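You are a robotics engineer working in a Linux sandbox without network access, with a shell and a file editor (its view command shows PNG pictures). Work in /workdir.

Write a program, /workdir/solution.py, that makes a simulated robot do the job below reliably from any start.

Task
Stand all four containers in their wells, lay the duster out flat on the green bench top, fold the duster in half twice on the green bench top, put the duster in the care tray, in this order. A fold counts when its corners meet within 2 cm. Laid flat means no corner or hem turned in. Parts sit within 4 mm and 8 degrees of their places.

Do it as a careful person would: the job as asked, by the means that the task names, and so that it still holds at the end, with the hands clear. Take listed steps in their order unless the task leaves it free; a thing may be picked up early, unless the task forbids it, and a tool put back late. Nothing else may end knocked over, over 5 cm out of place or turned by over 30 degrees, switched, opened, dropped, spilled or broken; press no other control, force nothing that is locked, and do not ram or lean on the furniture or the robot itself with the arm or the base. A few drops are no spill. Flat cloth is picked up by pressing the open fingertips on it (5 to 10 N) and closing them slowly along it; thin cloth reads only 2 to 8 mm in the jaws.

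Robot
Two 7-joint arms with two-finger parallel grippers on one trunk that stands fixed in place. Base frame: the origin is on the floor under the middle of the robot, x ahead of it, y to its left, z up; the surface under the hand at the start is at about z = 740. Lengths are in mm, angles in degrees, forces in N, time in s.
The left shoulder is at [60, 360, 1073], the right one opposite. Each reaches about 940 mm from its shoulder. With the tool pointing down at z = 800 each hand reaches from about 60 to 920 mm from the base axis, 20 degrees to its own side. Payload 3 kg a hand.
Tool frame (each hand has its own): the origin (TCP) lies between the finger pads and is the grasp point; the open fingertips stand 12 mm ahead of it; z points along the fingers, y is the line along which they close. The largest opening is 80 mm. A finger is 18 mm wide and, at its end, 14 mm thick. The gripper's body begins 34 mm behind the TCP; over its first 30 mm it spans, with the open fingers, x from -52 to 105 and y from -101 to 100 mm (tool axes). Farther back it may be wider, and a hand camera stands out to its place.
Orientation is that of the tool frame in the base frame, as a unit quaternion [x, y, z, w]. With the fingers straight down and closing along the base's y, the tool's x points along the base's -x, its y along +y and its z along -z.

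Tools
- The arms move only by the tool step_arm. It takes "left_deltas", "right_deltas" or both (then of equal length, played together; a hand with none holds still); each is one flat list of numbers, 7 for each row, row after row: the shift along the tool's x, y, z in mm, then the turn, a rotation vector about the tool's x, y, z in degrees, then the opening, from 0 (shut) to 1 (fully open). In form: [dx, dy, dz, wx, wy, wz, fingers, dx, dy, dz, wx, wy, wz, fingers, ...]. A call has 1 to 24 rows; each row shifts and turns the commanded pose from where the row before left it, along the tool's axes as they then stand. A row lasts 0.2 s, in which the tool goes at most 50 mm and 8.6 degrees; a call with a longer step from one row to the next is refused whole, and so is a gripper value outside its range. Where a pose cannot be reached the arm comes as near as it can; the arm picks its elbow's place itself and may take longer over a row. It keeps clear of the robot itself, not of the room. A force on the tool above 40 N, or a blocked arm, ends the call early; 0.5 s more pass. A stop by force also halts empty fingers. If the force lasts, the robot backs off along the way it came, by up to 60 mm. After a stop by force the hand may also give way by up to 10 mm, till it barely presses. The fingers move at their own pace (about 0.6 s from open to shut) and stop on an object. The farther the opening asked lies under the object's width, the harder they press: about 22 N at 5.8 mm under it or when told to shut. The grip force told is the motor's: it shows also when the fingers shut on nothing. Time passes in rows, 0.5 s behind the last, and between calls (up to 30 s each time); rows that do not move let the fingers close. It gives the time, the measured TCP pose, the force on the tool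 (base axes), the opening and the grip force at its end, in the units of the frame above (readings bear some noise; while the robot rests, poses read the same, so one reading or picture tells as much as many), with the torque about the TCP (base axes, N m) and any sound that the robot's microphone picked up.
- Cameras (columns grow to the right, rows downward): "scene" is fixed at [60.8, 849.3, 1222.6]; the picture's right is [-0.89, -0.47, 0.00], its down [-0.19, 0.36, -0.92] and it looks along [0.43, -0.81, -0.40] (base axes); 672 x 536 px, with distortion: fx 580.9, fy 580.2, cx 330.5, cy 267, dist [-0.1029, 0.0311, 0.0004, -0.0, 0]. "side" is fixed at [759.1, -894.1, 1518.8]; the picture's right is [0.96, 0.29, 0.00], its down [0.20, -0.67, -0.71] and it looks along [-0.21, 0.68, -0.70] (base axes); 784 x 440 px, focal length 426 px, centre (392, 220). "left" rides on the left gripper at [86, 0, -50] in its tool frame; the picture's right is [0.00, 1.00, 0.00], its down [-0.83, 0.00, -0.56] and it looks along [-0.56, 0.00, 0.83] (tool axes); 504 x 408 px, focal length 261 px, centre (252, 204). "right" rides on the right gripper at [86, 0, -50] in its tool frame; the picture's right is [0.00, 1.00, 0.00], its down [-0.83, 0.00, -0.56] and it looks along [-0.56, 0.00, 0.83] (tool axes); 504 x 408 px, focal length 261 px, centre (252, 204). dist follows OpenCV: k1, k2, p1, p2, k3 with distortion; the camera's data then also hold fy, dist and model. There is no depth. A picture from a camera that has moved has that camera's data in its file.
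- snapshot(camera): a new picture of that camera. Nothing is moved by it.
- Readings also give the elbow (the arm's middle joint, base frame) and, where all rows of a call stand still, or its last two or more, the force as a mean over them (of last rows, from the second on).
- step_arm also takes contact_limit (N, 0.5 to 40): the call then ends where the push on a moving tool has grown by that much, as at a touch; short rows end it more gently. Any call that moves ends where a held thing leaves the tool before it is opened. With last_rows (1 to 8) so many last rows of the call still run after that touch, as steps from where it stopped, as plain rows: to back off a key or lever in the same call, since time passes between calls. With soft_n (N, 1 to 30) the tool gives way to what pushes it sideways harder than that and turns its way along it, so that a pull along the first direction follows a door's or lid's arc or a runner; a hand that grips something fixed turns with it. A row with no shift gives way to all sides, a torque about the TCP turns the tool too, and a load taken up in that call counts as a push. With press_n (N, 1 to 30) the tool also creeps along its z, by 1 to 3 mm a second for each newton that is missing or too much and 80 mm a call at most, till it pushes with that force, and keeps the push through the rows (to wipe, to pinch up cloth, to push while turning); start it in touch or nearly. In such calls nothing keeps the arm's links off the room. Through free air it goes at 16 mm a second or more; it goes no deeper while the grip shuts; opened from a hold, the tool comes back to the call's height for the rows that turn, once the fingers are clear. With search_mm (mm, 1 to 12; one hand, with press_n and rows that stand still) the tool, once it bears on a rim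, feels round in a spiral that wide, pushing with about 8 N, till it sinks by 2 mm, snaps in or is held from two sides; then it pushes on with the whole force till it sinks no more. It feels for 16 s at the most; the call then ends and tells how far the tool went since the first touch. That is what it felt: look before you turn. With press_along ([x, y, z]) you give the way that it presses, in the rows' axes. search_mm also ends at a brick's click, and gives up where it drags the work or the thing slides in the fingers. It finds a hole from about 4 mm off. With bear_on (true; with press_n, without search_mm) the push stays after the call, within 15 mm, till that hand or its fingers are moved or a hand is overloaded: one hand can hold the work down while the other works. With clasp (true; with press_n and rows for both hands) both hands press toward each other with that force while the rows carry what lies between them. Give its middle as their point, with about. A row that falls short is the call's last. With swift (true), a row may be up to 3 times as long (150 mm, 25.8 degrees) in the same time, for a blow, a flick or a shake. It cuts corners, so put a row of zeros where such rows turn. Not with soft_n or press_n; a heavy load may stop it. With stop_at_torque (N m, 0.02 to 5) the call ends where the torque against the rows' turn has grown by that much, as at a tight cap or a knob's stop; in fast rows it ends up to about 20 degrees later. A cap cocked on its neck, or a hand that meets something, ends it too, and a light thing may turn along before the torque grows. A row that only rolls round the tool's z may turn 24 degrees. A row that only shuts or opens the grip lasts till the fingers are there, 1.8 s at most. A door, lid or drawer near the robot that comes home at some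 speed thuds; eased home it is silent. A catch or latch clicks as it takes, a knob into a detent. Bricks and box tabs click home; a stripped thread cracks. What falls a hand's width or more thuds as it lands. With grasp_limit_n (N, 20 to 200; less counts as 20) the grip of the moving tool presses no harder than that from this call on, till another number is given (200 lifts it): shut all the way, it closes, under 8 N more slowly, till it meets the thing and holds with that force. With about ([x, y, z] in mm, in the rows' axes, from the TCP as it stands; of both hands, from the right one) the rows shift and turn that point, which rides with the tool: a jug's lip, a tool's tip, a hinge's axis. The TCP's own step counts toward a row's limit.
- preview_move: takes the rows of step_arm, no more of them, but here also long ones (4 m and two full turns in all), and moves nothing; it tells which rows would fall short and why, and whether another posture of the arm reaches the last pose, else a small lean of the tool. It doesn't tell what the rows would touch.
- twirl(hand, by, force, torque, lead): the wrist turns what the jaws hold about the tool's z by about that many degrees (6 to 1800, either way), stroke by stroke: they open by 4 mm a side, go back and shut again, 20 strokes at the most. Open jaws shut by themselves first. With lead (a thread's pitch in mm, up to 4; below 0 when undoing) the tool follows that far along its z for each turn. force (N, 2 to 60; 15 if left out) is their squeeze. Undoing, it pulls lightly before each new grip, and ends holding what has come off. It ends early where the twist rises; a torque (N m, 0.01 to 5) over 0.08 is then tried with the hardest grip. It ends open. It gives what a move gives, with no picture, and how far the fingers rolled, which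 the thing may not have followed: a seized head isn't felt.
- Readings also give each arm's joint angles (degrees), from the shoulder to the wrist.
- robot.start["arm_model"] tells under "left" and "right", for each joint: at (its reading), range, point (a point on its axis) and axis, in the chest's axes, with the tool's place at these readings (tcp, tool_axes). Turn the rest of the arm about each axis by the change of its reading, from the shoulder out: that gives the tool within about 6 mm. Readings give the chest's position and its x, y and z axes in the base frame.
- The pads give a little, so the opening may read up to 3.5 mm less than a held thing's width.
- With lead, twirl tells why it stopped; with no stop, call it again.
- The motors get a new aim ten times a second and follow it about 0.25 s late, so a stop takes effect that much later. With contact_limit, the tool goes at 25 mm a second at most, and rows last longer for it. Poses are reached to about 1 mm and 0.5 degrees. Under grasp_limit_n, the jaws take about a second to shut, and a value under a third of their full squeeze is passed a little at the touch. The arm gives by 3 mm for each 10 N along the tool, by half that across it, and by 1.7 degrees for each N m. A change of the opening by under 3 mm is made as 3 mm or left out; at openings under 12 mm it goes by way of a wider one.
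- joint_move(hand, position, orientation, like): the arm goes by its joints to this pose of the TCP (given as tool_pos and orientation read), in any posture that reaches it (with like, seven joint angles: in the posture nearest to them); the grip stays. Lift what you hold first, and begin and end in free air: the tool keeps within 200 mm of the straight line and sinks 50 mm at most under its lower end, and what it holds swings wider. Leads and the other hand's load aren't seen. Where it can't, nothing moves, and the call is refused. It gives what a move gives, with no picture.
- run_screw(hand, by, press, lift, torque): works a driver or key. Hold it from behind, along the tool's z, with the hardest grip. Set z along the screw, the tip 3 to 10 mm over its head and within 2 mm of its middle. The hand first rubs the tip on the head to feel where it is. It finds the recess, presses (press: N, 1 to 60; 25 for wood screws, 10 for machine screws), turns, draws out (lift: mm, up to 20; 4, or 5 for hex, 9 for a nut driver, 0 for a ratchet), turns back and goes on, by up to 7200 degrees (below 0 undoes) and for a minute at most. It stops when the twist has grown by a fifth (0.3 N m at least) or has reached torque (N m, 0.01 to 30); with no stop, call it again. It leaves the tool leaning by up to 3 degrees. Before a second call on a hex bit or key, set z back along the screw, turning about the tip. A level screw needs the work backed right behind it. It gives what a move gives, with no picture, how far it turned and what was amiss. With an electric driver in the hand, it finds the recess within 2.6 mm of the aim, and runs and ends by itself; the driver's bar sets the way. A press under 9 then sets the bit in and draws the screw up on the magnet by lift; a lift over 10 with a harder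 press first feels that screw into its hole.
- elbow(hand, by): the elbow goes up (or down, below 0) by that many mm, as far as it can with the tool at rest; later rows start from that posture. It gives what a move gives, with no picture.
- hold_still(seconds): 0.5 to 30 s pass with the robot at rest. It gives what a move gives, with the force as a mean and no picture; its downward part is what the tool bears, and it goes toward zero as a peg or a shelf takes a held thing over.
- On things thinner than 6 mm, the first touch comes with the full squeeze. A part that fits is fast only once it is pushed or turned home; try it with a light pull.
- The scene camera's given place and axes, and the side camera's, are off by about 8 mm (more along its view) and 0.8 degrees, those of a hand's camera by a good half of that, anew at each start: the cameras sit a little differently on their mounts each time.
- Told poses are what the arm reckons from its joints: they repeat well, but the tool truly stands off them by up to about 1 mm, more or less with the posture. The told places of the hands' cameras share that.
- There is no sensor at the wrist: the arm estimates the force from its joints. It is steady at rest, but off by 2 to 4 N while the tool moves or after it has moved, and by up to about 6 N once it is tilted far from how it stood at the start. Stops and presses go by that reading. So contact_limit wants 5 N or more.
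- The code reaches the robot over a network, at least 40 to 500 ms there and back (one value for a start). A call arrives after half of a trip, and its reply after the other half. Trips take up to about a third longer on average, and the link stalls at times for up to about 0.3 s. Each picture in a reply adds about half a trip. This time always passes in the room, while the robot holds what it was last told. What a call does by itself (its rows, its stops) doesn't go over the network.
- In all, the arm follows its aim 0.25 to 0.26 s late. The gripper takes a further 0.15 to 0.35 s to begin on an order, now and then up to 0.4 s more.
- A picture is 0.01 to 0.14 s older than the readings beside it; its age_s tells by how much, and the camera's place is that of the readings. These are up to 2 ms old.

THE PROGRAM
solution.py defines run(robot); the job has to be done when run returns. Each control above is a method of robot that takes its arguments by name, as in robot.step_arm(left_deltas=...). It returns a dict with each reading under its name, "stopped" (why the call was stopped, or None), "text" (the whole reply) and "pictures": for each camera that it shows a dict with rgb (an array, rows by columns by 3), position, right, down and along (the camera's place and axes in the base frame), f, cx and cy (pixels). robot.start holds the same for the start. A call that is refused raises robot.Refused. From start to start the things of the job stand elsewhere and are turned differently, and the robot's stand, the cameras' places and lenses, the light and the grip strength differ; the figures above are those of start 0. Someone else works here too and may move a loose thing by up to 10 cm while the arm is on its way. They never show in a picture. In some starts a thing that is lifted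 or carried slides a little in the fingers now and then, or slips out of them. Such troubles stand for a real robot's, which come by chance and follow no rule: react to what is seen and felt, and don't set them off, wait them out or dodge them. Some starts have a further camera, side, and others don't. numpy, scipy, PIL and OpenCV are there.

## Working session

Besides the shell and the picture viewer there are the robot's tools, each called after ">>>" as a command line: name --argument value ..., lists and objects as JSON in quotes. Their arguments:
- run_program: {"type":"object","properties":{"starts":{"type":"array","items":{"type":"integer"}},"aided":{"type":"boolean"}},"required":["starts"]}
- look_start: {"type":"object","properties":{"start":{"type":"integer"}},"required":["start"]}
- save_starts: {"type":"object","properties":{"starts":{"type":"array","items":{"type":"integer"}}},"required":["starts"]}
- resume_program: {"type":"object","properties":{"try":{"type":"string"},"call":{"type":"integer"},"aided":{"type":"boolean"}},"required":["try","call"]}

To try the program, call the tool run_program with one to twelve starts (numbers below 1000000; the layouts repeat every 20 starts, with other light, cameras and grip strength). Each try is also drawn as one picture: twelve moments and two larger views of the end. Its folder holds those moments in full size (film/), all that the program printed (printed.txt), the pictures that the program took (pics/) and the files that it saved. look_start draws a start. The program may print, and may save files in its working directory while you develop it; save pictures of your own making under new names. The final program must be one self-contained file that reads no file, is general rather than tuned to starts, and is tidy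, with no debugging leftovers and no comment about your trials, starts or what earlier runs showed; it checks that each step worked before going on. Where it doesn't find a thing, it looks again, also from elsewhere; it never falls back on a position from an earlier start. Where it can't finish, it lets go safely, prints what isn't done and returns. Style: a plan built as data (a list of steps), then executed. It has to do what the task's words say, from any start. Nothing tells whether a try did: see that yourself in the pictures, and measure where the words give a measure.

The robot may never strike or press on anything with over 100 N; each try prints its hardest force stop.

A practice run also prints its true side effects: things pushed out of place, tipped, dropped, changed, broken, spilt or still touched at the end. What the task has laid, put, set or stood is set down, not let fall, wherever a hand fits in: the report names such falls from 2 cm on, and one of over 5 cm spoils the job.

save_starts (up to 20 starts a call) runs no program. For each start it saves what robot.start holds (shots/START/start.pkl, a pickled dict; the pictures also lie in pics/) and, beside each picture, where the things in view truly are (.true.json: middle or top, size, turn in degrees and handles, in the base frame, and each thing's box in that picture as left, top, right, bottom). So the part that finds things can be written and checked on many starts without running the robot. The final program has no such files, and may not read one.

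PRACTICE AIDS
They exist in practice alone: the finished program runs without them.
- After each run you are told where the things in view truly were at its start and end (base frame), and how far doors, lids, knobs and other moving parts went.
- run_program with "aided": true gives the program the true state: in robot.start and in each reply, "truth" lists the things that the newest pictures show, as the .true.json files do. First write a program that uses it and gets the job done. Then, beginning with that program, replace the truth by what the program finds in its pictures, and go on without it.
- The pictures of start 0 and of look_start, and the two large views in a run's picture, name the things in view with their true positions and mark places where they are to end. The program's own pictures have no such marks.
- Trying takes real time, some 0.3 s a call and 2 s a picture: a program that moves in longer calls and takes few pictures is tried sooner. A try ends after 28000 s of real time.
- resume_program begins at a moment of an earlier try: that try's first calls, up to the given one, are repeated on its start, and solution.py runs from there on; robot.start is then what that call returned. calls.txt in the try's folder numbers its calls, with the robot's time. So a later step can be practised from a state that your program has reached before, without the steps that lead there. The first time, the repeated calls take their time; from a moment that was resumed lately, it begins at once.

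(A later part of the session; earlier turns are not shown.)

```bash
cd /workdir; cat src/a_head.py src/d_cloth.py src/i_plan.py
```

```text
"""Stand the containers in their wells, then flatten the duster, fold it twice and lay it in the tray.

Lengths are in mm and angles in degrees, in the base frame unless a name says otherwise.
"""
from collections import Counter
from contextlib import suppress
from dataclasses import dataclass, replace
from functools import partial
from itertools import permutations, product
from typing import Callable

import cv2
import numpy as np
from scipy.ndimage import gaussian_filter1d, map_coordinates, minimum_filter1d
from scipy.optimize import least_squares, minimize
from scipy.spatial.transform import Rotation

HANDS = ("left", "right")
SIDE = {"left": 1, "right": -1}
OTHER = {"left": "right", "right": "left"}
SHOULDER = {hand: np.array([60.0, 360.0 * SIDE[hand], 1073.0]) for hand in HANDS}
CAMERA_ON_TOOL = np.array([86.0, 0.0, -50.0])
FINGERTIP = 12.0
FULL_OPENING = 80.0
WRIST = 228.0                                   # from the TCP back to the wrist
WRIST_REACH = 795.0
WRIST_FOLDED = 375.0                            # nearer to the shoulder than this, the arm cannot press evenly
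YAW_MIDDLE = {"left": -65, "right": 55}         # each hand can turn about 160 degrees either way from here
PARKED_JOINTS = (0, -35, -15, 150, -10, 62, -70)
ELBOW_AHEAD_JOINTS = (-45, 32, 76, 153, -65, 30, 0)
FINGER_ROW = 272                                # below this row the fingers stand in a hand camera's picture
BODY = np.array([[-52.0, -101.0, -150.0], [105.0, 101.0, -34.0]])      # a box round the gripper's body, in tool axes
HULL = np.array([*product(*BODY.T), *product((-60, 60), (-60, 60), [-WRIST - 50])])     # its corners, and the wrist's
UP = np.array([0.0, 0.0, 1.0])

BENCH_Z = 740.0
TRAVEL_Z = BENCH_Z + 150                        # the empty fingers clear everything on the bench
CARRY_Z = BENCH_Z + 122                         # so does a container's foot
HOVER = 110.0
FOOT = 28.0                                     # so much of a held container shows below the fingers
SURVEY_VIEWS = ((150, 1160, 0), (40, 1000, 0), (190, 1000, 90), (60, 1160, 125), (300, 1160, -75), (40, 1000, -75))
CLOTH_SIDE = 316.0
PINCH_OPENING = 64.0
HANGING_Z = 1350.0
HANGS_FROM_CORNER = 335.0                       # the duster hangs this long only from a single corner
SCOOP_TILT = 20.0
STRIP_OVERHANG = 17.0
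PACKET_OVERHANG = 20.0

# The tray in its own frame: x runs from the open bed to the block with the wells.
TRAY_HALF = np.array([150.0, 120.0])
TRAY_CORNERS = TRAY_HALF * [[1, 1], [1, -1], [-1, -1], [-1, 1]]
TRAY_TOP = BENCH_Z + 28
TRAY_FLOOR = BENCH_Z + 8
TRAY_BED = np.array([-31.0, 0.0])
TRAY_BED_HALF = 110.0


@dataclass(frozen=True)
class Container:
    name: str
    parts: tuple        # (bottom height, top height, bottom radius, top radius, colour), from the foot up
    colour: str         # the colour that gives it away
    grip_height: float
    lying_grip: tuple   # to stand it up: the hand's pitch, and the grip's distance from its foot and height over the bench
    well: tuple         # x, y and radius of its well in the tray's frame
    lettering: float = None     # the height of its white lettering, where nothing else tells its top from its foot

    @property
    def radius(self):
        return max(part[2] for part in self.parts)

    @property
    def height(self):
        return self.parts[-1][1]

    @property
    def can_stand_on_top(self):
        return self.parts[-1][3] > self.height / 4.5

    def slice(self, low, high):
        """The piece of it between these heights."""
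        return replace(self, parts=tuple((max(part[0], low), min(part[1], high), *part[2:])
                                         for part in self.parts if part[0] < high and part[1] > low))


CONTAINERS = (
    Container("wax stick", ((0, 62, 12, 12, "green"),), "green", 42, (-46, 55, 19), (115, -90.3, 13.2), 39),
    Container("grease tub", ((0, 50, 15, 15, "red"), (50, 60, 15, 15, "grey")), "red", 42, (-49, 51, 22.5), (115, -37.6, 16.2)),
    Container("polish pot", ((0, 21, 22.5, 22.5, "grey"), (21, 53, 23, 23, "blue")), "blue", 38, (-55, 42, 29), (115, 24.5, 24.2)),
    Container("oil bottle", ((0, 23, 16.5, 16.5, "yellow"), (23, 50, 16.5, 16.5, "grey"), (50, 60, 16.5, 16.5, "yellow"),
                             (60, 72, 16.5, 8, "yellow"), (72, 85, 8.3, 8.3, "red"), (85, 100, 3, 2, "red")),
              "red", 84, (-48, 56, 22), (115, 86.9, 17.7)),
)


class Setback(Exception):
    """A step did not go as it should and is to be tried again."""


class Unfolded(Setback):
    """The duster has lost its shape and has to be laid flat anew."""


# ---------------------------------------------------------------- geometry

def norm(v):
    return np.linalg.norm(v, axis=-1)


def unit(v):
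    return v / np.maximum(norm(v), 1e-9)[..., None]


def heading(v):
    return np.degrees(np.arctan2(v[1], v[0]))


def towards(angle):
    return np.array([np.cos(np.radians(angle)), np.sin(np.radians(angle))])


def across(v):
    return np.stack([-v[..., 1], v[..., 0]], -1)


def wrap(angle, middle=0.0, period=360.0):
    return (angle - middle + period / 2) % period - period / 2 + middle


def at(xy, z):
    xy = np.asarray(xy, float)[..., :2]
    return np.concatenate([xy, np.broadcast_to(np.asarray(z, float), xy.shape[:-1])[..., None]], -1)


def turn(axis, angle):
    return Rotation.from_euler(axis, angle, degrees=True)


def attitude(yaw=0.0, pitch=0.0):
    """Fingers down; at yaw 0 the camera is on the robot's side; pitch swings the fingers away from the camera."""
    return turn("z", yaw) * turn("y", 180 - pitch)


def fit_line(points):
    """A point on the line through most of the points, its direction, and which points lie on it."""
    ends = np.random.default_rng(0).integers(len(points), size=(60, 2))
    ends = ends[ends[:, 0] != ends[:, 1]]
    normals = across(unit(points[ends[:, 0]] - points[ends[:, 1]]))
    near = abs(np.einsum("kpi,ki->kp", points[None] - points[ends[:, :1]], normals)) < 1.5
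    on_line = near[near.sum(1).argmax()]
    middle = points[on_line].mean(0)
    return middle, np.linalg.svd(points[on_line] - middle, full_matrices=False)[2][0], on_line


# ---------------------------------------------------------------- finding the duster

@dataclass
class Box:
    """A rectangle-like outline; its corners run anticlockwise from the one behind and to the right of its heading."""
    corners: np.ndarray
    stray: float            # how far the outline strays from the four straight sides
    blunt: float            # how far the outline stays from the corners

    @property
    def middle(self):
        return self.corners.mean(0)

    @property
    def angle(self):
        a, b, c, d = self.corners
        return heading(b + c - a - d - across(c + d - a - b))

    @property
    def lengths(self):
        return norm(self.corners[[1, 2]] - self.corners[[0, 3]])

    @property
    def widths(self):
        return norm(self.corners[[3, 2]] - self.corners[[0, 1]])

    def measures(self, length, width, slack):
        return abs(self.lengths - length).max() < slack and abs(self.widths - width).max() < slack


@dataclass
class Hem:
    outward: np.ndarray
    pinches: dict           # hand -> (spot, direction of the ridge), near its two ends

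    @property
    def runs_across(self):
        return abs(self.outward[0]) > 0.5


class Cloth:
    """The duster's outline on the bench, anticlockwise in steps of 2 mm."""

    def __init__(self, view, z=BENCH_Z + 2):
        mask = cv2.morphologyEx(view.masks["yellow"].astype(np.uint8), cv2.MORPH_OPEN, np.ones((3, 3), np.uint8))
        contours = cv2.findContours(mask, cv2.RETR_EXTERNAL, cv2.CHAIN_APPROX_NONE)[0]
        contour = max(contours, key=cv2.contourArea, default=None)
        if contour is None or cv2.contourArea(contour) < 1500:
            raise Setback("the duster is not in sight")
        pixels = gaussian_filter1d(contour[:, 0] + 0.5, 1.0, axis=0, mode="wrap")
        self.view, self.z = view, z
        self.whole = view.shows(pixels, 4).all() and pixels[:, 1].max() < FINGER_ROW
        normals = unit(across(np.roll(pixels, -2, 0) - np.roll(pixels, 2, 0)))
        found, strength = view.find_edges(pixels, normals, 2)
        pixels = gaussian_filter1d(np.where(strength[:, None] > 4, found, pixels), 1.0, axis=0, mode="wrap")
        points = view.on_plane(np.vstack([pixels, pixels[:1]]), z)
        run = np.r_[0, np.cumsum(norm(np.diff(points, axis=0)))]
        self.outline = np.stack([np.interp(np.arange(0, run[-1], 2), run, points[:, k]) for k in (0, 1)], -1)
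        moments = cv2.moments(self.outline.astype(np.float32))
        self.area = moments["m00"]
        self.middle = np.array([moments["m10"], moments["m01"]]) / self.area
        if cv2.contourArea(self.outline.astype(np.float32), True) < 0:
            self.outline = self.outline[::-1]

    def depth(self, points):
        """How far inside the outline the points lie."""
        corner = self.outline.min(0) - 2
        drawing = np.zeros(np.ptp(self.outline, axis=0).astype(int)[::-1] + 5, np.uint8)
        cv2.fillPoly(drawing, [np.round(self.outline - corner).astype(np.int32)], 1)
        return View.sample(cv2.distanceTransform(drawing, cv2.DIST_L2, 5), points - corner + 0.5) - 0.5

    def farthest(self, scores):
        return self.outline[np.argmax(scores)]

    def notch(self, corner):
        """How deep the outline is notched near this corner, as it is where two layers are staggered."""
        near = self.outline[norm(self.outline - corner) < 45].astype(np.float32)
        return max(cv2.pointPolygonTest(cv2.convexHull(near), point.tolist(), True) for point in near)

    def pinches(self, wish, ridge, within):
        """The pinch (spot, ridge) nearest to wish that has cloth under both fingertips, in a list; empty if there is none."""
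        spots = wish + np.stack(np.meshgrid(*[np.arange(-within, within + 1, 2)] * 2), -1).reshape(-1, 2)
        finger = across(ridge) * (PINCH_OPENING / 2 + 2)
        spots = spots[self.depth(np.stack([spots - finger, spots, spots + finger])).min(0) >= 5]
        return [(spot, ridge) for spot in spots[np.argsort(norm(spots - wish))[:1]]]

    def tip_pinches(self, tip):
        """Pinches near this tip of the outline, the nearest first."""
        inward = heading(self.outline[norm(self.outline - tip) < 60].mean(0) - tip)
        pinches = [(norm(pinch[0] - tip) + abs(skew) / 8, pinch) for skew in (0, 25, -25, 45, -45, 70, -70, 90)
                   for pinch in self.pinches(tip + towards(inward) * 20, towards(inward + skew), 50)]
        return [pinch for _, pinch in sorted(pinches, key=lambda item: item[0])]

    def angles(self, arm):
        """The inner angle at each point of the outline, between the points so many mm before and after it."""
        before, after = (np.roll(self.outline, k * arm // 2, 0) - self.outline for k in (1, -1))
        return (heading(before.T) - heading(after.T)) % 360

    def corners(self):
        sharpness = self.angles(16) + self.angles(40)
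        return np.nonzero((sharpness < 250) & (sharpness == minimum_filter1d(sharpness, 31, mode="wrap")))[0]

    def skew(self):
        """How far the outline is from a square corner at each of its points."""
        return abs(self.angles(24) - 90) / 2 + abs(self.angles(60) - 90) / 2

    def straight_run(self, start, way):
        """The points from this one on, anticlockwise (way 1) or clockwise (-1), for as long as the outline runs straight."""
        arc = np.roll(self.outline, -start, 0)[np.arange(min(200, len(self.outline) // 2)) * way]
        for count in range(len(arc), 10, -1):
            chord, last = arc[count - 1] - arc[0], unit(arc[count - 1] - arc[count - 9])
            if abs((arc[:count] - arc[0]) @ across(unit(chord))).max() < 2 + norm(chord) / 28 and last @ unit(chord) > 0.9:
                break
        return arc[:count]

    def hem(self, first, second):
        """The hem between these ends, if there is cloth for the fingers near both."""
        along = unit(second - first)
        outward = across(along) * np.sign(across(along) @ (first - self.middle))
        wishes = np.array([first + along * 14, second - along * 14]) - outward * (PINCH_OPENING / 2 + 8)
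        pinches = {hand: pinch for hand, wish in zip(HANDS, wishes[np.argsort(-wishes[:, 1])]) for pinch in self.pinches(wish, along, 30)}
        return Hem(outward, pinches) if len(pinches) == 2 else None

    def hems(self):
        """Straight hems, the best first: whole ones between square corners, then long stretches from one.

        A corner may poke out across a whole hem.
        """
        skew, found = self.skew(), []
        square = [corner for corner in self.corners() if skew[corner] < 25]
        for first, second in permutations(square, 2):
            arc = np.roll(self.outline, -first, 0)[:(second - first) % len(self.outline) + 1]
            chord = arc[-1] - arc[0]
            bow = (arc - arc[0]) @ across(unit(chord))
            if -22 < norm(chord) - CLOTH_SIDE < 12 and bow.max() < 18 and bow.min() > (-45 if np.median(abs(bow)) < 6 else -18):
                flaw = abs(norm(chord) - CLOTH_SIDE + 3) + min(abs(bow).max(), 18) + max(skew[first], skew[second])
                found.append((flaw, self.hem(arc[0], arc[-1])))
        for corner, way in product(square, (1, -1)):
            arc = self.straight_run(corner, way)
            length = norm(arc[-1] - arc[0])
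            if 215 < length < CLOTH_SIDE + 12 and skew[corner] < 18:
                found.append((30 + skew[corner] + abs(CLOTH_SIDE - length) / 3, self.hem(arc[0], arc[-1])))
        found = sorted((item for item in found if item[1]), key=lambda item: item[0])
        return [hem for flaw, hem in found if flaw < found[0][0] + 12]

    def box(self, near_angle):
        """The four straight sides that fit the outline, headed as nearly along near_angle as they allow."""
        rough = cv2.boxPoints(cv2.minAreaRect(self.outline.astype(np.float32))).astype(float)
        angle = wrap(heading(rough[1] - rough[0]), near_angle, 90)
        normals = np.stack([towards(angle + 90 * k) for k in (-1, 0, 1, 2)])
        gaps = (rough @ normals.T).max(0) - self.outline @ normals.T
        lines, stray = [], 0.0
        for side in range(4):
            points = self.outline[(gaps.argmin(1) == side) & (gaps[:, side - 1] > 15) & (gaps[:, side - 3] > 15)]
            if len(points) < 5:
                return Box(rough, np.inf, np.inf)
            middle = points.mean(0)
            normal = np.linalg.svd(points - middle, full_matrices=False)[2][1]
            lines.append(np.r_[normal, middle @ normal])
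            stray = max(stray, abs((points - middle) @ normal).max())
        pairs = [np.array([lines[side - 1], lines[side]]) for side in range(4)]
        corners = np.array([np.linalg.lstsq(pair[:, :2], pair[:, 2], rcond=None)[0] for pair in pairs])
        return Box(corners, stray, max(norm(self.outline - corner).min() for corner in corners))

    def lies_flat(self):
        box = self.box(0)
        return box.measures(CLOTH_SIDE - 2, CLOTH_SIDE - 2, 10) and box.stray < 9 and box.blunt < 8

    def is_smooth(self):
        """Whether no line shows well within the outline, as the hem of a flap that is turned back would."""
        grid = self.outline.min(0) + np.stack(np.meshgrid(*map(np.arange, np.ptp(self.outline, axis=0))), -1)
        shade = np.log(self.view.sample(self.view.rgb, self.view.project(at(grid, self.z))).sum(-1) + 1)
        inner = self.depth(grid) > 19
        detail = (cv2.GaussianBlur(shade, (0, 0), 1.5) - cv2.GaussianBlur(shade, (0, 0), 3.5)) * inner
        lines = np.zeros_like(detail)
        for angle in range(0, 180, 15):
            ends = [np.round(10 + way * towards(angle)).astype(int).tolist() for way in (-10, 10)]
            stroke = cv2.line(np.zeros((21, 21), np.float32), *ends, 1)
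            lines = np.maximum(lines, abs(cv2.filter2D(detail, -1, stroke / stroke.sum())))
        return np.percentile(lines[inner], 99.5) < 0.026


def carve(views, middle, half, pitch):
    """The points of a grid that lie within the duster's silhouette in every one of these pictures."""
    points = middle + np.stack(np.meshgrid(*[np.arange(-extent, extent + 1, pitch) for extent in half]), -1).reshape(-1, 3)
    for view in views:
        mask = cv2.morphologyEx(view.masks["yellow"].astype(np.uint8), cv2.MORPH_OPEN, np.ones((2, 2), np.uint8))
        count, labels, stats, _ = cv2.connectedComponentsWithStats(cv2.dilate(mask, np.ones((11, 11), np.uint8)))
        largest = max(range(1, count), key=lambda k: stats[k, 4], default=-1)
        silhouette = cv2.erode((labels == largest).astype(np.uint8), np.ones((9, 9), np.uint8))
        points = points[view.shows(view.project(points))]
        columns, rows = view.project(points).astype(int).T
        points = points[silhouette[rows, columns] > 0]
    if len(points) < 100:
        raise Setback("the hanging duster is not in sight")
    return points


def lowest(points):
    bottom = points[points[:, 2].argmin()]
    return points[(points[:, 2] < bottom[2] + 3) & (norm(points - bottom) < 20)].mean(0)


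def layer(points, z):
    gaps = abs(points[:, 2] - z)
    return points[gaps < gaps.min() + 3]


# ---------------------------------------------------------------- the plan

@dataclass(frozen=True)
class Step:
    what: str
    do: Callable            # does the step and checks it; raises Setback if it did not work
    tries: int
    remedy: Callable = None     # is done before every other new try


FLATTEN = Step("lay the duster flat", flatten, 30)
PLAN = [
    Step("survey the bench", survey, 2),
    *(Step(f"stand the {container.name} in its well", partial(stow, container=container), 14, partial(uncover, container=container))
      for container in CONTAINERS),
    FLATTEN,
    Step("fold the duster in half", fold_in_half, 6),
    Step("fold the duster in half again", fold_again, 6),
    Step("put the duster in the tray", lay_in_tray, 5),
    Step("check the wells and take the hands away", withdraw, 1),
]


def run(robot):
    job, setbacks, index = Job(robot), Counter(), 0
    while index < len(PLAN):
        step = PLAN[index]
        job.retrying = setbacks[step] > 0
        try:
            if step.remedy and job.retrying and setbacks[step] % 2 == 0:
                step.remedy(job)
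            step.do(job)
            print(f"done: {step.what}")
            index += 1
        except (Setback, robot.Refused) as trouble:
            print(f"setback in '{step.what}': {trouble}")
            with suppress(Setback, robot.Refused):
                job.let_go()
            setbacks[step] += 1
            if setbacks[step] >= step.tries:
                print("not done: " + "; ".join(step.what for step in PLAN[index:]))
                return
            if isinstance(trouble, Unfolded):
                index = PLAN.index(FLATTEN)
```

```bash
cd /workdir; cat src/b_view.py src/e_arms.py src/f_bench.py
```

```text
# ---------------------------------------------------------------- pictures

class View:
    """A hand camera's picture, its pose corrected for how the camera sits on its mount, and its colours."""

    def __init__(self, picture, mount, bench_tint=None):
        self.rgb = np.asarray(picture["rgb"], np.float32)
        self.focal = picture["f"]
        self.centre = np.array([picture["cx"], picture["cy"]])
        self.told_place = np.array(picture["position"], float)
        self.told_axes = np.array([picture["right"], picture["down"], picture["along"]], float).T
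        self.seat(mount)
        self.sort_colours(bench_tint)

    def seat(self, mount):
        self.place = self.told_place + self.told_axes @ mount[:3]
        self.axes = self.told_axes @ Rotation.from_rotvec(mount[3:], degrees=True).as_matrix()

    def sort_colours(self, tint):
        """Colours are judged against the bench's own, which takes out exposure and cast."""
        logs = np.log(cv2.GaussianBlur(self.rgb, (0, 0), 0.8) + 6)
        chroma = logs[..., ::2] - logs[..., 1:2]
        sample = chroma[::3, ::3].reshape(-1, 2)
        if tint is None:
            tint = np.median(sample[sample[:, 0] < np.percentile(sample[:, 0], 15)], 0)
        for _ in range(3):
            alike = norm(sample - tint) < 0.06
            if alike.mean() > 0.05:
                tint = np.median(sample[alike], 0)
        self.tint = tint
        u, v = np.moveaxis(chroma - tint, -1, 0)
        bench = np.hypot(u, v) < 0.07
        yellow = (v < -0.11) & (u > 0.02) & (u < 0.25 - 0.25 * v)
        red = (u > 0.5) & (v > -0.25 * u)
        self.masks = {
            "bench": bench, "yellow": yellow, "red": red,
            "wood": (u > 0.24) & (v < 0.03) & ~yellow & ~red,
            "blue": (v > 0.24) & (u < 0.12),
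            "green": (u < -0.1) & (v < -0.06),
            "grey": (np.hypot(u - 0.13, v - 0.09) < 0.12) & ~bench,
        }

    def project(self, points):
        local = (np.asarray(points, float) - self.place) @ self.axes
        return self.centre + self.focal * local[..., :2] / np.maximum(local[..., 2:], 1e-3)

    def rays(self, pixels):
        return at((np.asarray(pixels, float) - self.centre) / self.focal, 1.0) @ self.axes.T

    def on_plane(self, pixels, z):
        rays = self.rays(pixels)
        return (self.place + rays * (z - self.place[2]) / np.minimum(rays[..., 2:], -1e-3))[..., :2]

    def shows(self, pixels, margin=3):
        height, width = self.rgb.shape[:2]
        return (abs(pixels[..., 0] - width / 2) < width / 2 - margin) & (abs(pixels[..., 1] - height / 2) < height / 2 - margin)

    @staticmethod
    def sample(image, pixels):
        where = [pixels[..., 1] - 0.5, pixels[..., 0] - 0.5]
        if image.ndim == 2:
            return map_coordinates(image.astype(np.float32), where, order=1, mode="nearest")
        return np.stack([map_coordinates(image[..., k], where, order=1, mode="nearest") for k in range(3)], -1)

    def find_edges(self, pixels, outward, reach, inside=None, outside=None):
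        """Slide each pixel along its normal to the strongest edge; gives the new pixels and the edges' strength.

        With masks given, only edges count that have those colours on their inner and outer side.
        """
        steps = np.arange(-reach - 3, reach + 3.01, 0.5)
        probes = pixels[:, None] + outward[:, None] * steps[:, None]
        slope = norm(gaussian_filter1d(self.sample(self.rgb, probes), 1.6, axis=1, order=1)) * 2
        score = slope[:, 6:-6].copy()
        if inside is not None:
            score *= self.sample(inside, probes[:, :-12]) > 0.5
        if outside is not None:
            score *= self.sample(outside, probes[:, 12:]) > 0.5
        rows, best = np.arange(len(pixels)), score.argmax(1) + 6
        low, peak, high = (slope[rows, best + k] for k in (-1, 0, 1))
        shift = steps[best] + 0.25 * (low - high) / np.minimum(low - 2 * peak + high, -1e-6)
        found = pixels + outward * shift[:, None]
        valid = (peak >= np.maximum(low, high)) & self.shows(found)
        return found, score.max(1) * valid


def bench_pixels(view):
    """The bench top's points in this picture."""
    mask = cv2.morphologyEx(view.masks["bench"].astype(np.uint8), cv2.MORPH_OPEN, np.ones((5, 5), np.uint8))
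    count, labels, stats, _ = cv2.connectedComponentsWithStats(mask)
    rows, columns = np.nonzero(np.isin(labels, [k for k in range(1, count) if stats[k, 4] > 4000]))
    return view.on_plane(np.stack([columns, rows], -1) + 0.5, BENCH_Z)


def bench_edge(view, outward, position):
    """Two pixels far apart on the bench's edge that faces outward, sought near position; None if too little shows."""
    outward = np.array(outward, float)
    line = at(abs(outward) * position + np.outer(np.arange(-1100, 1100, 4), across(outward)), BENCH_Z)
    pixels = view.project(line)
    normals = across(unit(view.project(line + at(across(outward), 0)) - pixels))
    normals *= np.sign(np.sum(normals * (view.project(line + at(outward, 0)) - pixels), -1))[:, None]
    seen = view.shows(pixels)
    if seen.sum() < 20 or (view.place - line[0])[:2] @ outward > 0:
        return None
    found, strength = view.find_edges(pixels[seen], normals[seen], 18, view.masks["bench"], ~view.masks["bench"])
    found = found[strength > 4]
    if len(found) < 20:
        return None
    middle, direction, on_line = fit_line(found)
    span = np.percentile((found[on_line] - middle) @ direction, [5, 95])
    return middle + np.outer(span, direction) if on_line.sum() >= 20 and np.ptp(span) > 90 else None


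# ---------------------------------------------------------------- moving the arms

@dataclass
class Pose:
    """Where a hand is to go; what is left out stays as it is."""
    place: np.ndarray = None
    attitude: Rotation = None
    opening: float = None

    def shifted(self, shift):
        return Pose(self.place + shift, self.attitude, self.opening)


def stretch(hand, pose):
    """How far the wrist is from the shoulder."""
    return norm(pose.place - pose.attitude.apply([0, 0, WRIST]) - SHOULDER[hand])


def leaning(hand, pose):
    """The pose with the fingers leant away from the shoulder as far as it takes to reach it."""
    axis = at(-across(unit((pose.place - SHOULDER[hand])[:2])), 0)
    for angle in range(0, 32, 2):
        leant = Pose(pose.place, Rotation.from_rotvec(axis * angle, degrees=True) * pose.attitude, pose.opening)
        if stretch(hand, leant) < WRIST_REACH:
            break
    return leant


def yaw_of(hand, rotation):
    return wrap(heading(rotation.apply([0, 1, 0])) - 90, YAW_MIDDLE[hand])


def between(hand, start, end, share):
    """A pose part of the way; the hand turns the way round that its wrist allows."""
    yaws = [yaw_of(hand, pose.attitude) for pose in (start, end)]
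    first, last = (turn("z", -yaw) * pose.attitude for yaw, pose in zip(yaws, (start, end)))
    lean = first * Rotation.from_rotvec((first.inv() * last).as_rotvec() * share)
    return Pose(start.place + (end.place - start.place) * share, turn("z", np.interp(share, (0, 1), yaws)) * lean, end.opening)


class Arms:
    def __init__(self, robot):
        self.robot = robot
        self.reading = dict(robot.start)
        self.opening = {hand: FULL_OPENING for hand in HANDS}
        self.wall = np.inf

    def pose(self, hand):
        return Pose(np.array(self.reading[hand + "_tool_pos"], float),
                    Rotation.from_quat(self.reading[hand + "_orientation"]), self.opening[hand])

    def place(self, hand):
        return self.pose(hand).place

    def width(self, hand):
        return self.reading[hand + "_grip_width"]

    def holds(self, hand):
        return self.opening[hand] == 0 and self.width(hand) > 0.6

    def call(self, tool, **arguments):
        reply = getattr(self.robot, tool)(**arguments)
        self.reading.update(reply)
        return reply

    def play(self, tracks, **options):
        """Run whole poses, one for each row and hand; gives the reason if the robot stopped early."""
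        rows = {}
        for hand, track in tracks.items():
            rows[hand] = [[*a.attitude.inv().apply(b.place - a.place),
                           *(a.attitude.inv() * b.attitude).as_rotvec(degrees=True), b.opening / FULL_OPENING]
                          for a, b in zip([self.pose(hand)] + track, track)]
        for first in range(0, len(track), 24):
            deltas = {hand + "_deltas": np.ravel(rows[hand][first:first + 24]).tolist() for hand in rows}
            stopped = self.call("step_arm", **deltas, **options)["stopped"]
            self.opening.update({hand: tracks[hand][:first + 24][-1].opening for hand in tracks})
            if stopped:
                return stopped
        return None

    def off_wall(self, pose):
        """The pose drawn back as far as it takes to clear the wall, and higher up what is mounted on it."""
        room = np.interp(pose.place[2], (TRAVEL_Z, TRAVEL_Z + 150), (4, 30))
        return pose.shifted([min(self.wall - room - pose.place[0] - pose.attitude.apply(HULL)[:, 0].max(), 0), 0, 0])

    def tracks(self, ways, step, rest):
        """Cut the hands' ways into rows; the ways' legs are run together."""
        tracks = {hand: [self.pose(hand)] for hand in ways}
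        for leg in zip(*ways.values()):
            ends, rows = {}, 0
            for hand, wish in zip(ways, leg):
                start = tracks[hand][-1]
                ends[hand] = Pose(*(old if new is None else new for old, new in zip(vars(start).values(), vars(wish).values())))
                tenth = between(hand, start, ends[hand], 0.1)
                rows = max(rows, norm(ends[hand].place - start.place) / step, ends[hand].opening != start.opening,
                           np.degrees((start.attitude.inv() * tenth.attitude).magnitude()) * 10 / 7.8)
            shares = np.linspace(0, 1, int(np.ceil(rows - 1e-6)) + 1)[1:]
            for hand in ways:
                start = tracks[hand][-1]
                tracks[hand] += [self.off_wall(between(hand, start, ends[hand], share)) for share in shares]
        return {hand: (track[1:] or track) + track[-1:] * rest for hand, track in tracks.items()}

    def move(self, ways, step=45, rest=0, slack=8):
        """Move along the ways, hand -> poses, by so many mm a row, and make sure that the hands got there."""
        for _ in range(2):
            tracks = self.tracks(ways, step, rest)
            stopped = self.play(tracks)
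            if stopped:
                raise Setback(stopped)
            short = [hand for hand in ways if norm(self.place(hand) - tracks[hand][-1].place) > slack]
            if not short:
                return
            ways = {hand: track[-1:] for hand, track in tracks.items()}
        raise Setback(f"the {short[0]} hand fell short of {ways[short[0]][0].place.round()}")

    def go(self, hand, *poses, **options):
        self.move({hand: poses}, **options)

    def rise(self, hands, by, step=30):
        self.move({hand: [Pose(self.place(hand) + UP * by)] for hand in hands}, step, slack=np.inf)

    def arch(self, hand, goal, height=TRAVEL_Z):
        """A way up clear of everything on the bench, across with room to turn, and down to the goal."""
        def raised(place, room=-np.inf):
            return np.array([min(place[0], self.wall - room), place[1], max(place[2], height)])

        return [Pose(raised(self.place(hand))), Pose(raised(self.place(hand), 160)),
                replace(goal, place=raised(goal.place, 160)), Pose(raised(goal.place)), goal]

    def travel(self, goals, height=TRAVEL_Z, rest=0):
        for hand in goals:
            if self.opening[hand] > 0 and self.is_awkward(hand, 0, 45):
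                self.park(hand)
        self.move({hand: self.arch(hand, goal, height) for hand, goal in goals.items()}, rest=rest)

    def is_awkward(self, hand, roll, slack):
        """Whether the wrist is bent backward or the upper arm rolled so far that the elbow gets into the other arm's way."""
        joints = self.reading[hand + "_joint angles"]
        return abs(joints[2] - roll) > slack or joints[5] < 0

    def park(self, hand):
        """Take the empty hand aside, and give its arm a plain posture again."""
        goal = Pose(np.array([400.0, SIDE[hand] * 520, 1060]), attitude(-SIDE[hand] * 60), FULL_OPENING)
        if norm(self.place(hand) - goal.place) > 20:
            self.move({hand: self.arch(hand, goal)}, slack=np.inf)
        if self.is_awkward(hand, PARKED_JOINTS[2], 18) and not self.change_posture(hand, goal, PARKED_JOINTS):
            self.call("elbow", hand=hand, by=200)

    def change_posture(self, hand, goal, joints):
        """Go to the goal through free air, in the posture nearest to these joint angles; tells whether that can be done."""
        try:
            self.call("joint_move", hand=hand, position=goal.place.tolist(), orientation=goal.attitude.as_quat().tolist(), like=list(joints))
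        except self.robot.Refused:
            return False
        return True

    def touch(self, hand, shift, force=6):
        """Move by shift at most, gently, and tell whether the hand met something."""
        return bool(self.play(self.tracks({hand: [Pose(self.place(hand) + shift)]}, 5, 0), contact_limit=force))

    def shut_pressing(self, hands, force):
        """Press the open fingertips on what is under them and shut them slowly along it."""
        for _ in range(3):
            openings = {hand: np.interp(range(16), (7, 13), (min(self.opening[hand], self.width(hand)), 0)) for hand in hands}
            tracks = {hand: [replace(self.pose(hand), opening=opening) for opening in openings[hand]] for hand in hands}
            if not self.play(tracks, press_n=force):
                return
            self.opening.update({hand: self.width(hand) for hand in hands})



# ---------------------------------------------------------------- knowing the bench

def camera_pose(camera, yaw, pitch):
    rotation = attitude(yaw, pitch)
    return Pose(np.array(camera, float) - rotation.apply(CAMERA_ON_TOOL), rotation, FULL_OPENING)


class Job(Arms):
    """The arms, and what they have seen and done so far."""

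    def __init__(self, robot):
        super().__init__(robot)
        self.mounts = {hand: np.zeros(6) for hand in HANDS}
        self.tints = dict.fromkeys(HANDS)
        self.front = self.end = self.tray = self.duster_at = self.packet_angle = None
        self.stowed = []
        self.scene = {}                             # where the containers that are still out were last seen
        self.retrying = False                       # whether the step in hand has had a setback
        self.chance = np.random.default_rng(0)      # varies a choice, so that a second try differs from the first

    def picture(self, hand):
        return View(self.call("snapshot", camera=hand)["pictures"][hand], self.mounts[hand], self.tints[hand])

    def viewpoint(self, hand, xy, height=420, yaw=0):
        """A pose from which the camera has xy in the middle of its free view, from as nearly above as can be."""
        back = unit(SHOULDER[hand][:2] - xy)
        for distance in range(0, 600, 10):
            slant = np.degrees(np.arctan2(-distance * back @ towards(yaw), height))
            pose = camera_pose(at(xy + back * distance, BENCH_Z + height), yaw, slant - 22)
            if stretch(hand, pose) < WRIST_REACH and pose.place[0] < self.wall - 200:
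                break
        return pose

    def look(self, hand, xy, height=420):
        self.travel({hand: self.viewpoint(hand, np.array(xy, float), height)}, rest=1)
        return self.picture(hand)

    def look_with_both(self, poses):
        self.travel(poses, rest=1)
        return {hand: self.picture(hand) for hand in HANDS}

    def track_tray(self, view):
        """Update the tray's pose from this picture; gives how far it is from where it was thought to be."""
        known = self.tray
        wells = [container.well for container in CONTAINERS if container not in self.stowed]
        tray, share = fit_tray(view, known, wells)
        if share < 0.45:
            rough = rough_tray(view, (*known.middle - 330, *known.middle + 330), known.angle + np.arange(-40, 41, 4))
            tray, share = fit_tray(view, rough, wells) if rough else (None, 0)
        if share < 0.3:
            raise Setback("the tray is not in sight")
        self.tray = tray
        return norm(tray.spot(TRAY_CORNERS) - known.spot(TRAY_CORNERS)).max()

    def see_tray(self):
        for shift in (0, 120, -120):
            try:
                view = self.look("right", self.tray.middle + [0, shift], 360)
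                self.track_tray(view)
                return view
            except Setback as setback:
                trouble = setback
        raise trouble

    def see_duster(self, hand=None, z=BENCH_Z + 2):
        """The duster's outline; the camera follows it up until all of it is in the picture."""
        others = [np.array([self.front + 250, y]) for y in (self.middle_y(260), self.end - 150, self.tray.middle[1])]
        cloth = None
        for height in (420, 440, 460, 460, 460):
            looker = hand or ("left" if self.duster_at[1] > 40 else "right")
            if not hand:
                self.park(OTHER[looker])
            view = self.look(looker, self.duster_at, height)
            try:
                cloth = Cloth(view, z)
            except Setback:
                self.duster_at = others[0]
                others = others[1:] + others[:1]
                continue
            self.duster_at = (cloth.outline.min(0) + cloth.outline.max(0)) / 2
            if cloth.whole or height == 460:
                return cloth
        raise Setback("the duster is not in sight")

    def middle_y(self, room, least=0.0):
        """Where to work: before the robot's middle, but with so much room to the tray."""
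        return max(least, self.tray.spot(TRAY_CORNERS)[:, 1].max() + room)

    def well(self, container):
        return self.tray.spot(container.well[:2])

    def obstacles(self, sightings=()):
        """Points on the tray, on the containers in it, and on the sighted ones, given as (container, sighting)."""
        rim = np.linspace(TRAY_CORNERS, np.roll(TRAY_CORNERS, 1, 0), 50).reshape(-1, 2)
        block = np.stack(np.meshgrid(np.arange(80, 150, 8), np.arange(-120, 121, 8)), -1).reshape(-1, 2)
        return np.vstack([at(self.tray.spot(np.vstack([rim, rim * 0.93, block])), TRAY_TOP),
                          *(surface(container, at(self.well(container), TRAY_FLOOR), UP) for container in self.stowed),
                          *(surface(container, seen.foot, seen.axis) for container, seen in sightings)])

    def clearance(self, pose, obstacles):
        """How far the fingers and the gripper's body stay from the obstacles, and the body from bench and wall."""
        inner = pose.opening / 2
        boxes = np.array([BODY, [[-9, inner, -34], [9, inner + 18, FINGERTIP]], [[-9, -inner - 18, -34], [9, -inner, FINGERTIP]]])
        local = pose.attitude.inv().apply(obstacles - pose.place)
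        gaps = norm(np.maximum(np.maximum(boxes[:, :1] - local, local - boxes[:, 1:]), 0))
        corners = pose.place + pose.attitude.apply(HULL)
        return min(gaps.min(), self.wall - 8 - corners[:, 0].max(), corners[:, 2].min() - BENCH_Z)

    def let_go(self):
        """Set down whatever the hands hold, gently, and take them out of the way."""
        self.play({hand: [self.pose(hand)] * 5 for hand in HANDS})
        holding = sorted((hand for hand in HANDS if self.holds(hand)), key=lambda hand: self.place(hand)[2])
        if len(holding) == 2 and self.place(holding[1])[2] - self.place(holding[0])[2] > 60:
            self.go(holding.pop(0), Pose(opening=FULL_OPENING), rest=2)
        for hand in HANDS:
            if hand not in holding:
                self.park(hand)
        if holding and len(self.stowed) == len(CONTAINERS):
            self.put_down_duster(holding)
        elif holding:
            self.touch(holding[0], at([0, 0], BENCH_Z + 14 - self.place(holding[0])[2]))
            self.play(self.tracks({holding[0]: [Pose(opening=min(self.width(holding[0]) + 24, FULL_OPENING))]}, 30, 2))
        for hand in holding:
            self.park(hand)

    def put_down_duster(self, hands):
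        """Lower the duster that these hands hold and let it go; if it hangs, draw it out well on the bench."""
        middle = np.mean([self.place(hand) for hand in hands], 0)
        landing = np.array([np.clip(middle[0], self.front + 170, self.front + 250), self.middle_y(170, -120)])
        hangs, ways = middle[2] > BENCH_Z + 130, {}
        for hand in hands:
            place, upright = self.place(hand), attitude(yaw_of(hand, self.pose(hand).attitude))
            over = place + at(landing - middle[:2], 0) * hangs + [0, 130 * (len(hands) - 1) * hangs, 0]
            down = at(over + [0, 220 * (2 - len(hands)) * hangs, 0], min(place[2], TRAY_TOP + 20))
            ways[hand] = [Pose(at(over, min(place[2], 1130))), leaning(hand, Pose(down, upright)), Pose(opening=FULL_OPENING)]
        self.play(self.tracks(ways, 30, 3))
        self.rise(hands, 150)


def survey(job):
    """Find the bench's edges and the tray, and learn from several views of them how the hand cameras sit."""
    views = job.look_with_both({hand: camera_pose([400, SIDE[hand] * 260, 1160], 0, -22) for hand in HANDS})
    bench = np.vstack([bench_pixels(view) for view in views.values()])
    if len(bench) < 20000:
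        raise Setback("the bench is not in sight")
    front, end = np.percentile(bench[:, 0], 0.2), np.percentile(bench[:, 1], 99.8)

    views = job.look_with_both({hand: job.viewpoint(hand, np.array([front + 220, y])) for hand, y in (("left", end - 200), ("right", -330))})
    job.tints = {hand: view.tint for hand, view in views.items()}
    job.wall = np.percentile(bench_pixels(views["left"])[:, 0], 99.7)
    tray = rough_tray(views["right"], (front - 30, -800, job.wall, 100), range(-24, 25, 4))
    if tray is None:
        raise Setback("the tray is not in sight")
    tray = fit_tray(views["right"], tray, [container.well for container in CONTAINERS])[0]

    lanes = {"left": max(end - 140, 200), "right": min(tray.middle[1] + 60, -200)}
    shots = [views]
    for inward, z, yaw in SURVEY_VIEWS:
        shots.append(job.look_with_both({hand: camera_pose([min(front + inward, 720 if yaw < 0 else 620), y, z], -SIDE[hand] * yaw, -22)
                                         for hand, y in lanes.items()}))
    fits = {hand: fit_mount([views[hand] for views in shots], front, end, tray) for hand in HANDS}
    job.mounts = {hand: fit[0] for hand, fit in fits.items()}
    job.front, job.end = np.mean([fit[1] for fit in fits.values()]), fits["left"][2]
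    job.tray = tray
    job.track_tray(shots[0]["right"])
    job.duster_at = np.array([job.front + 250, job.middle_y(200)])
```

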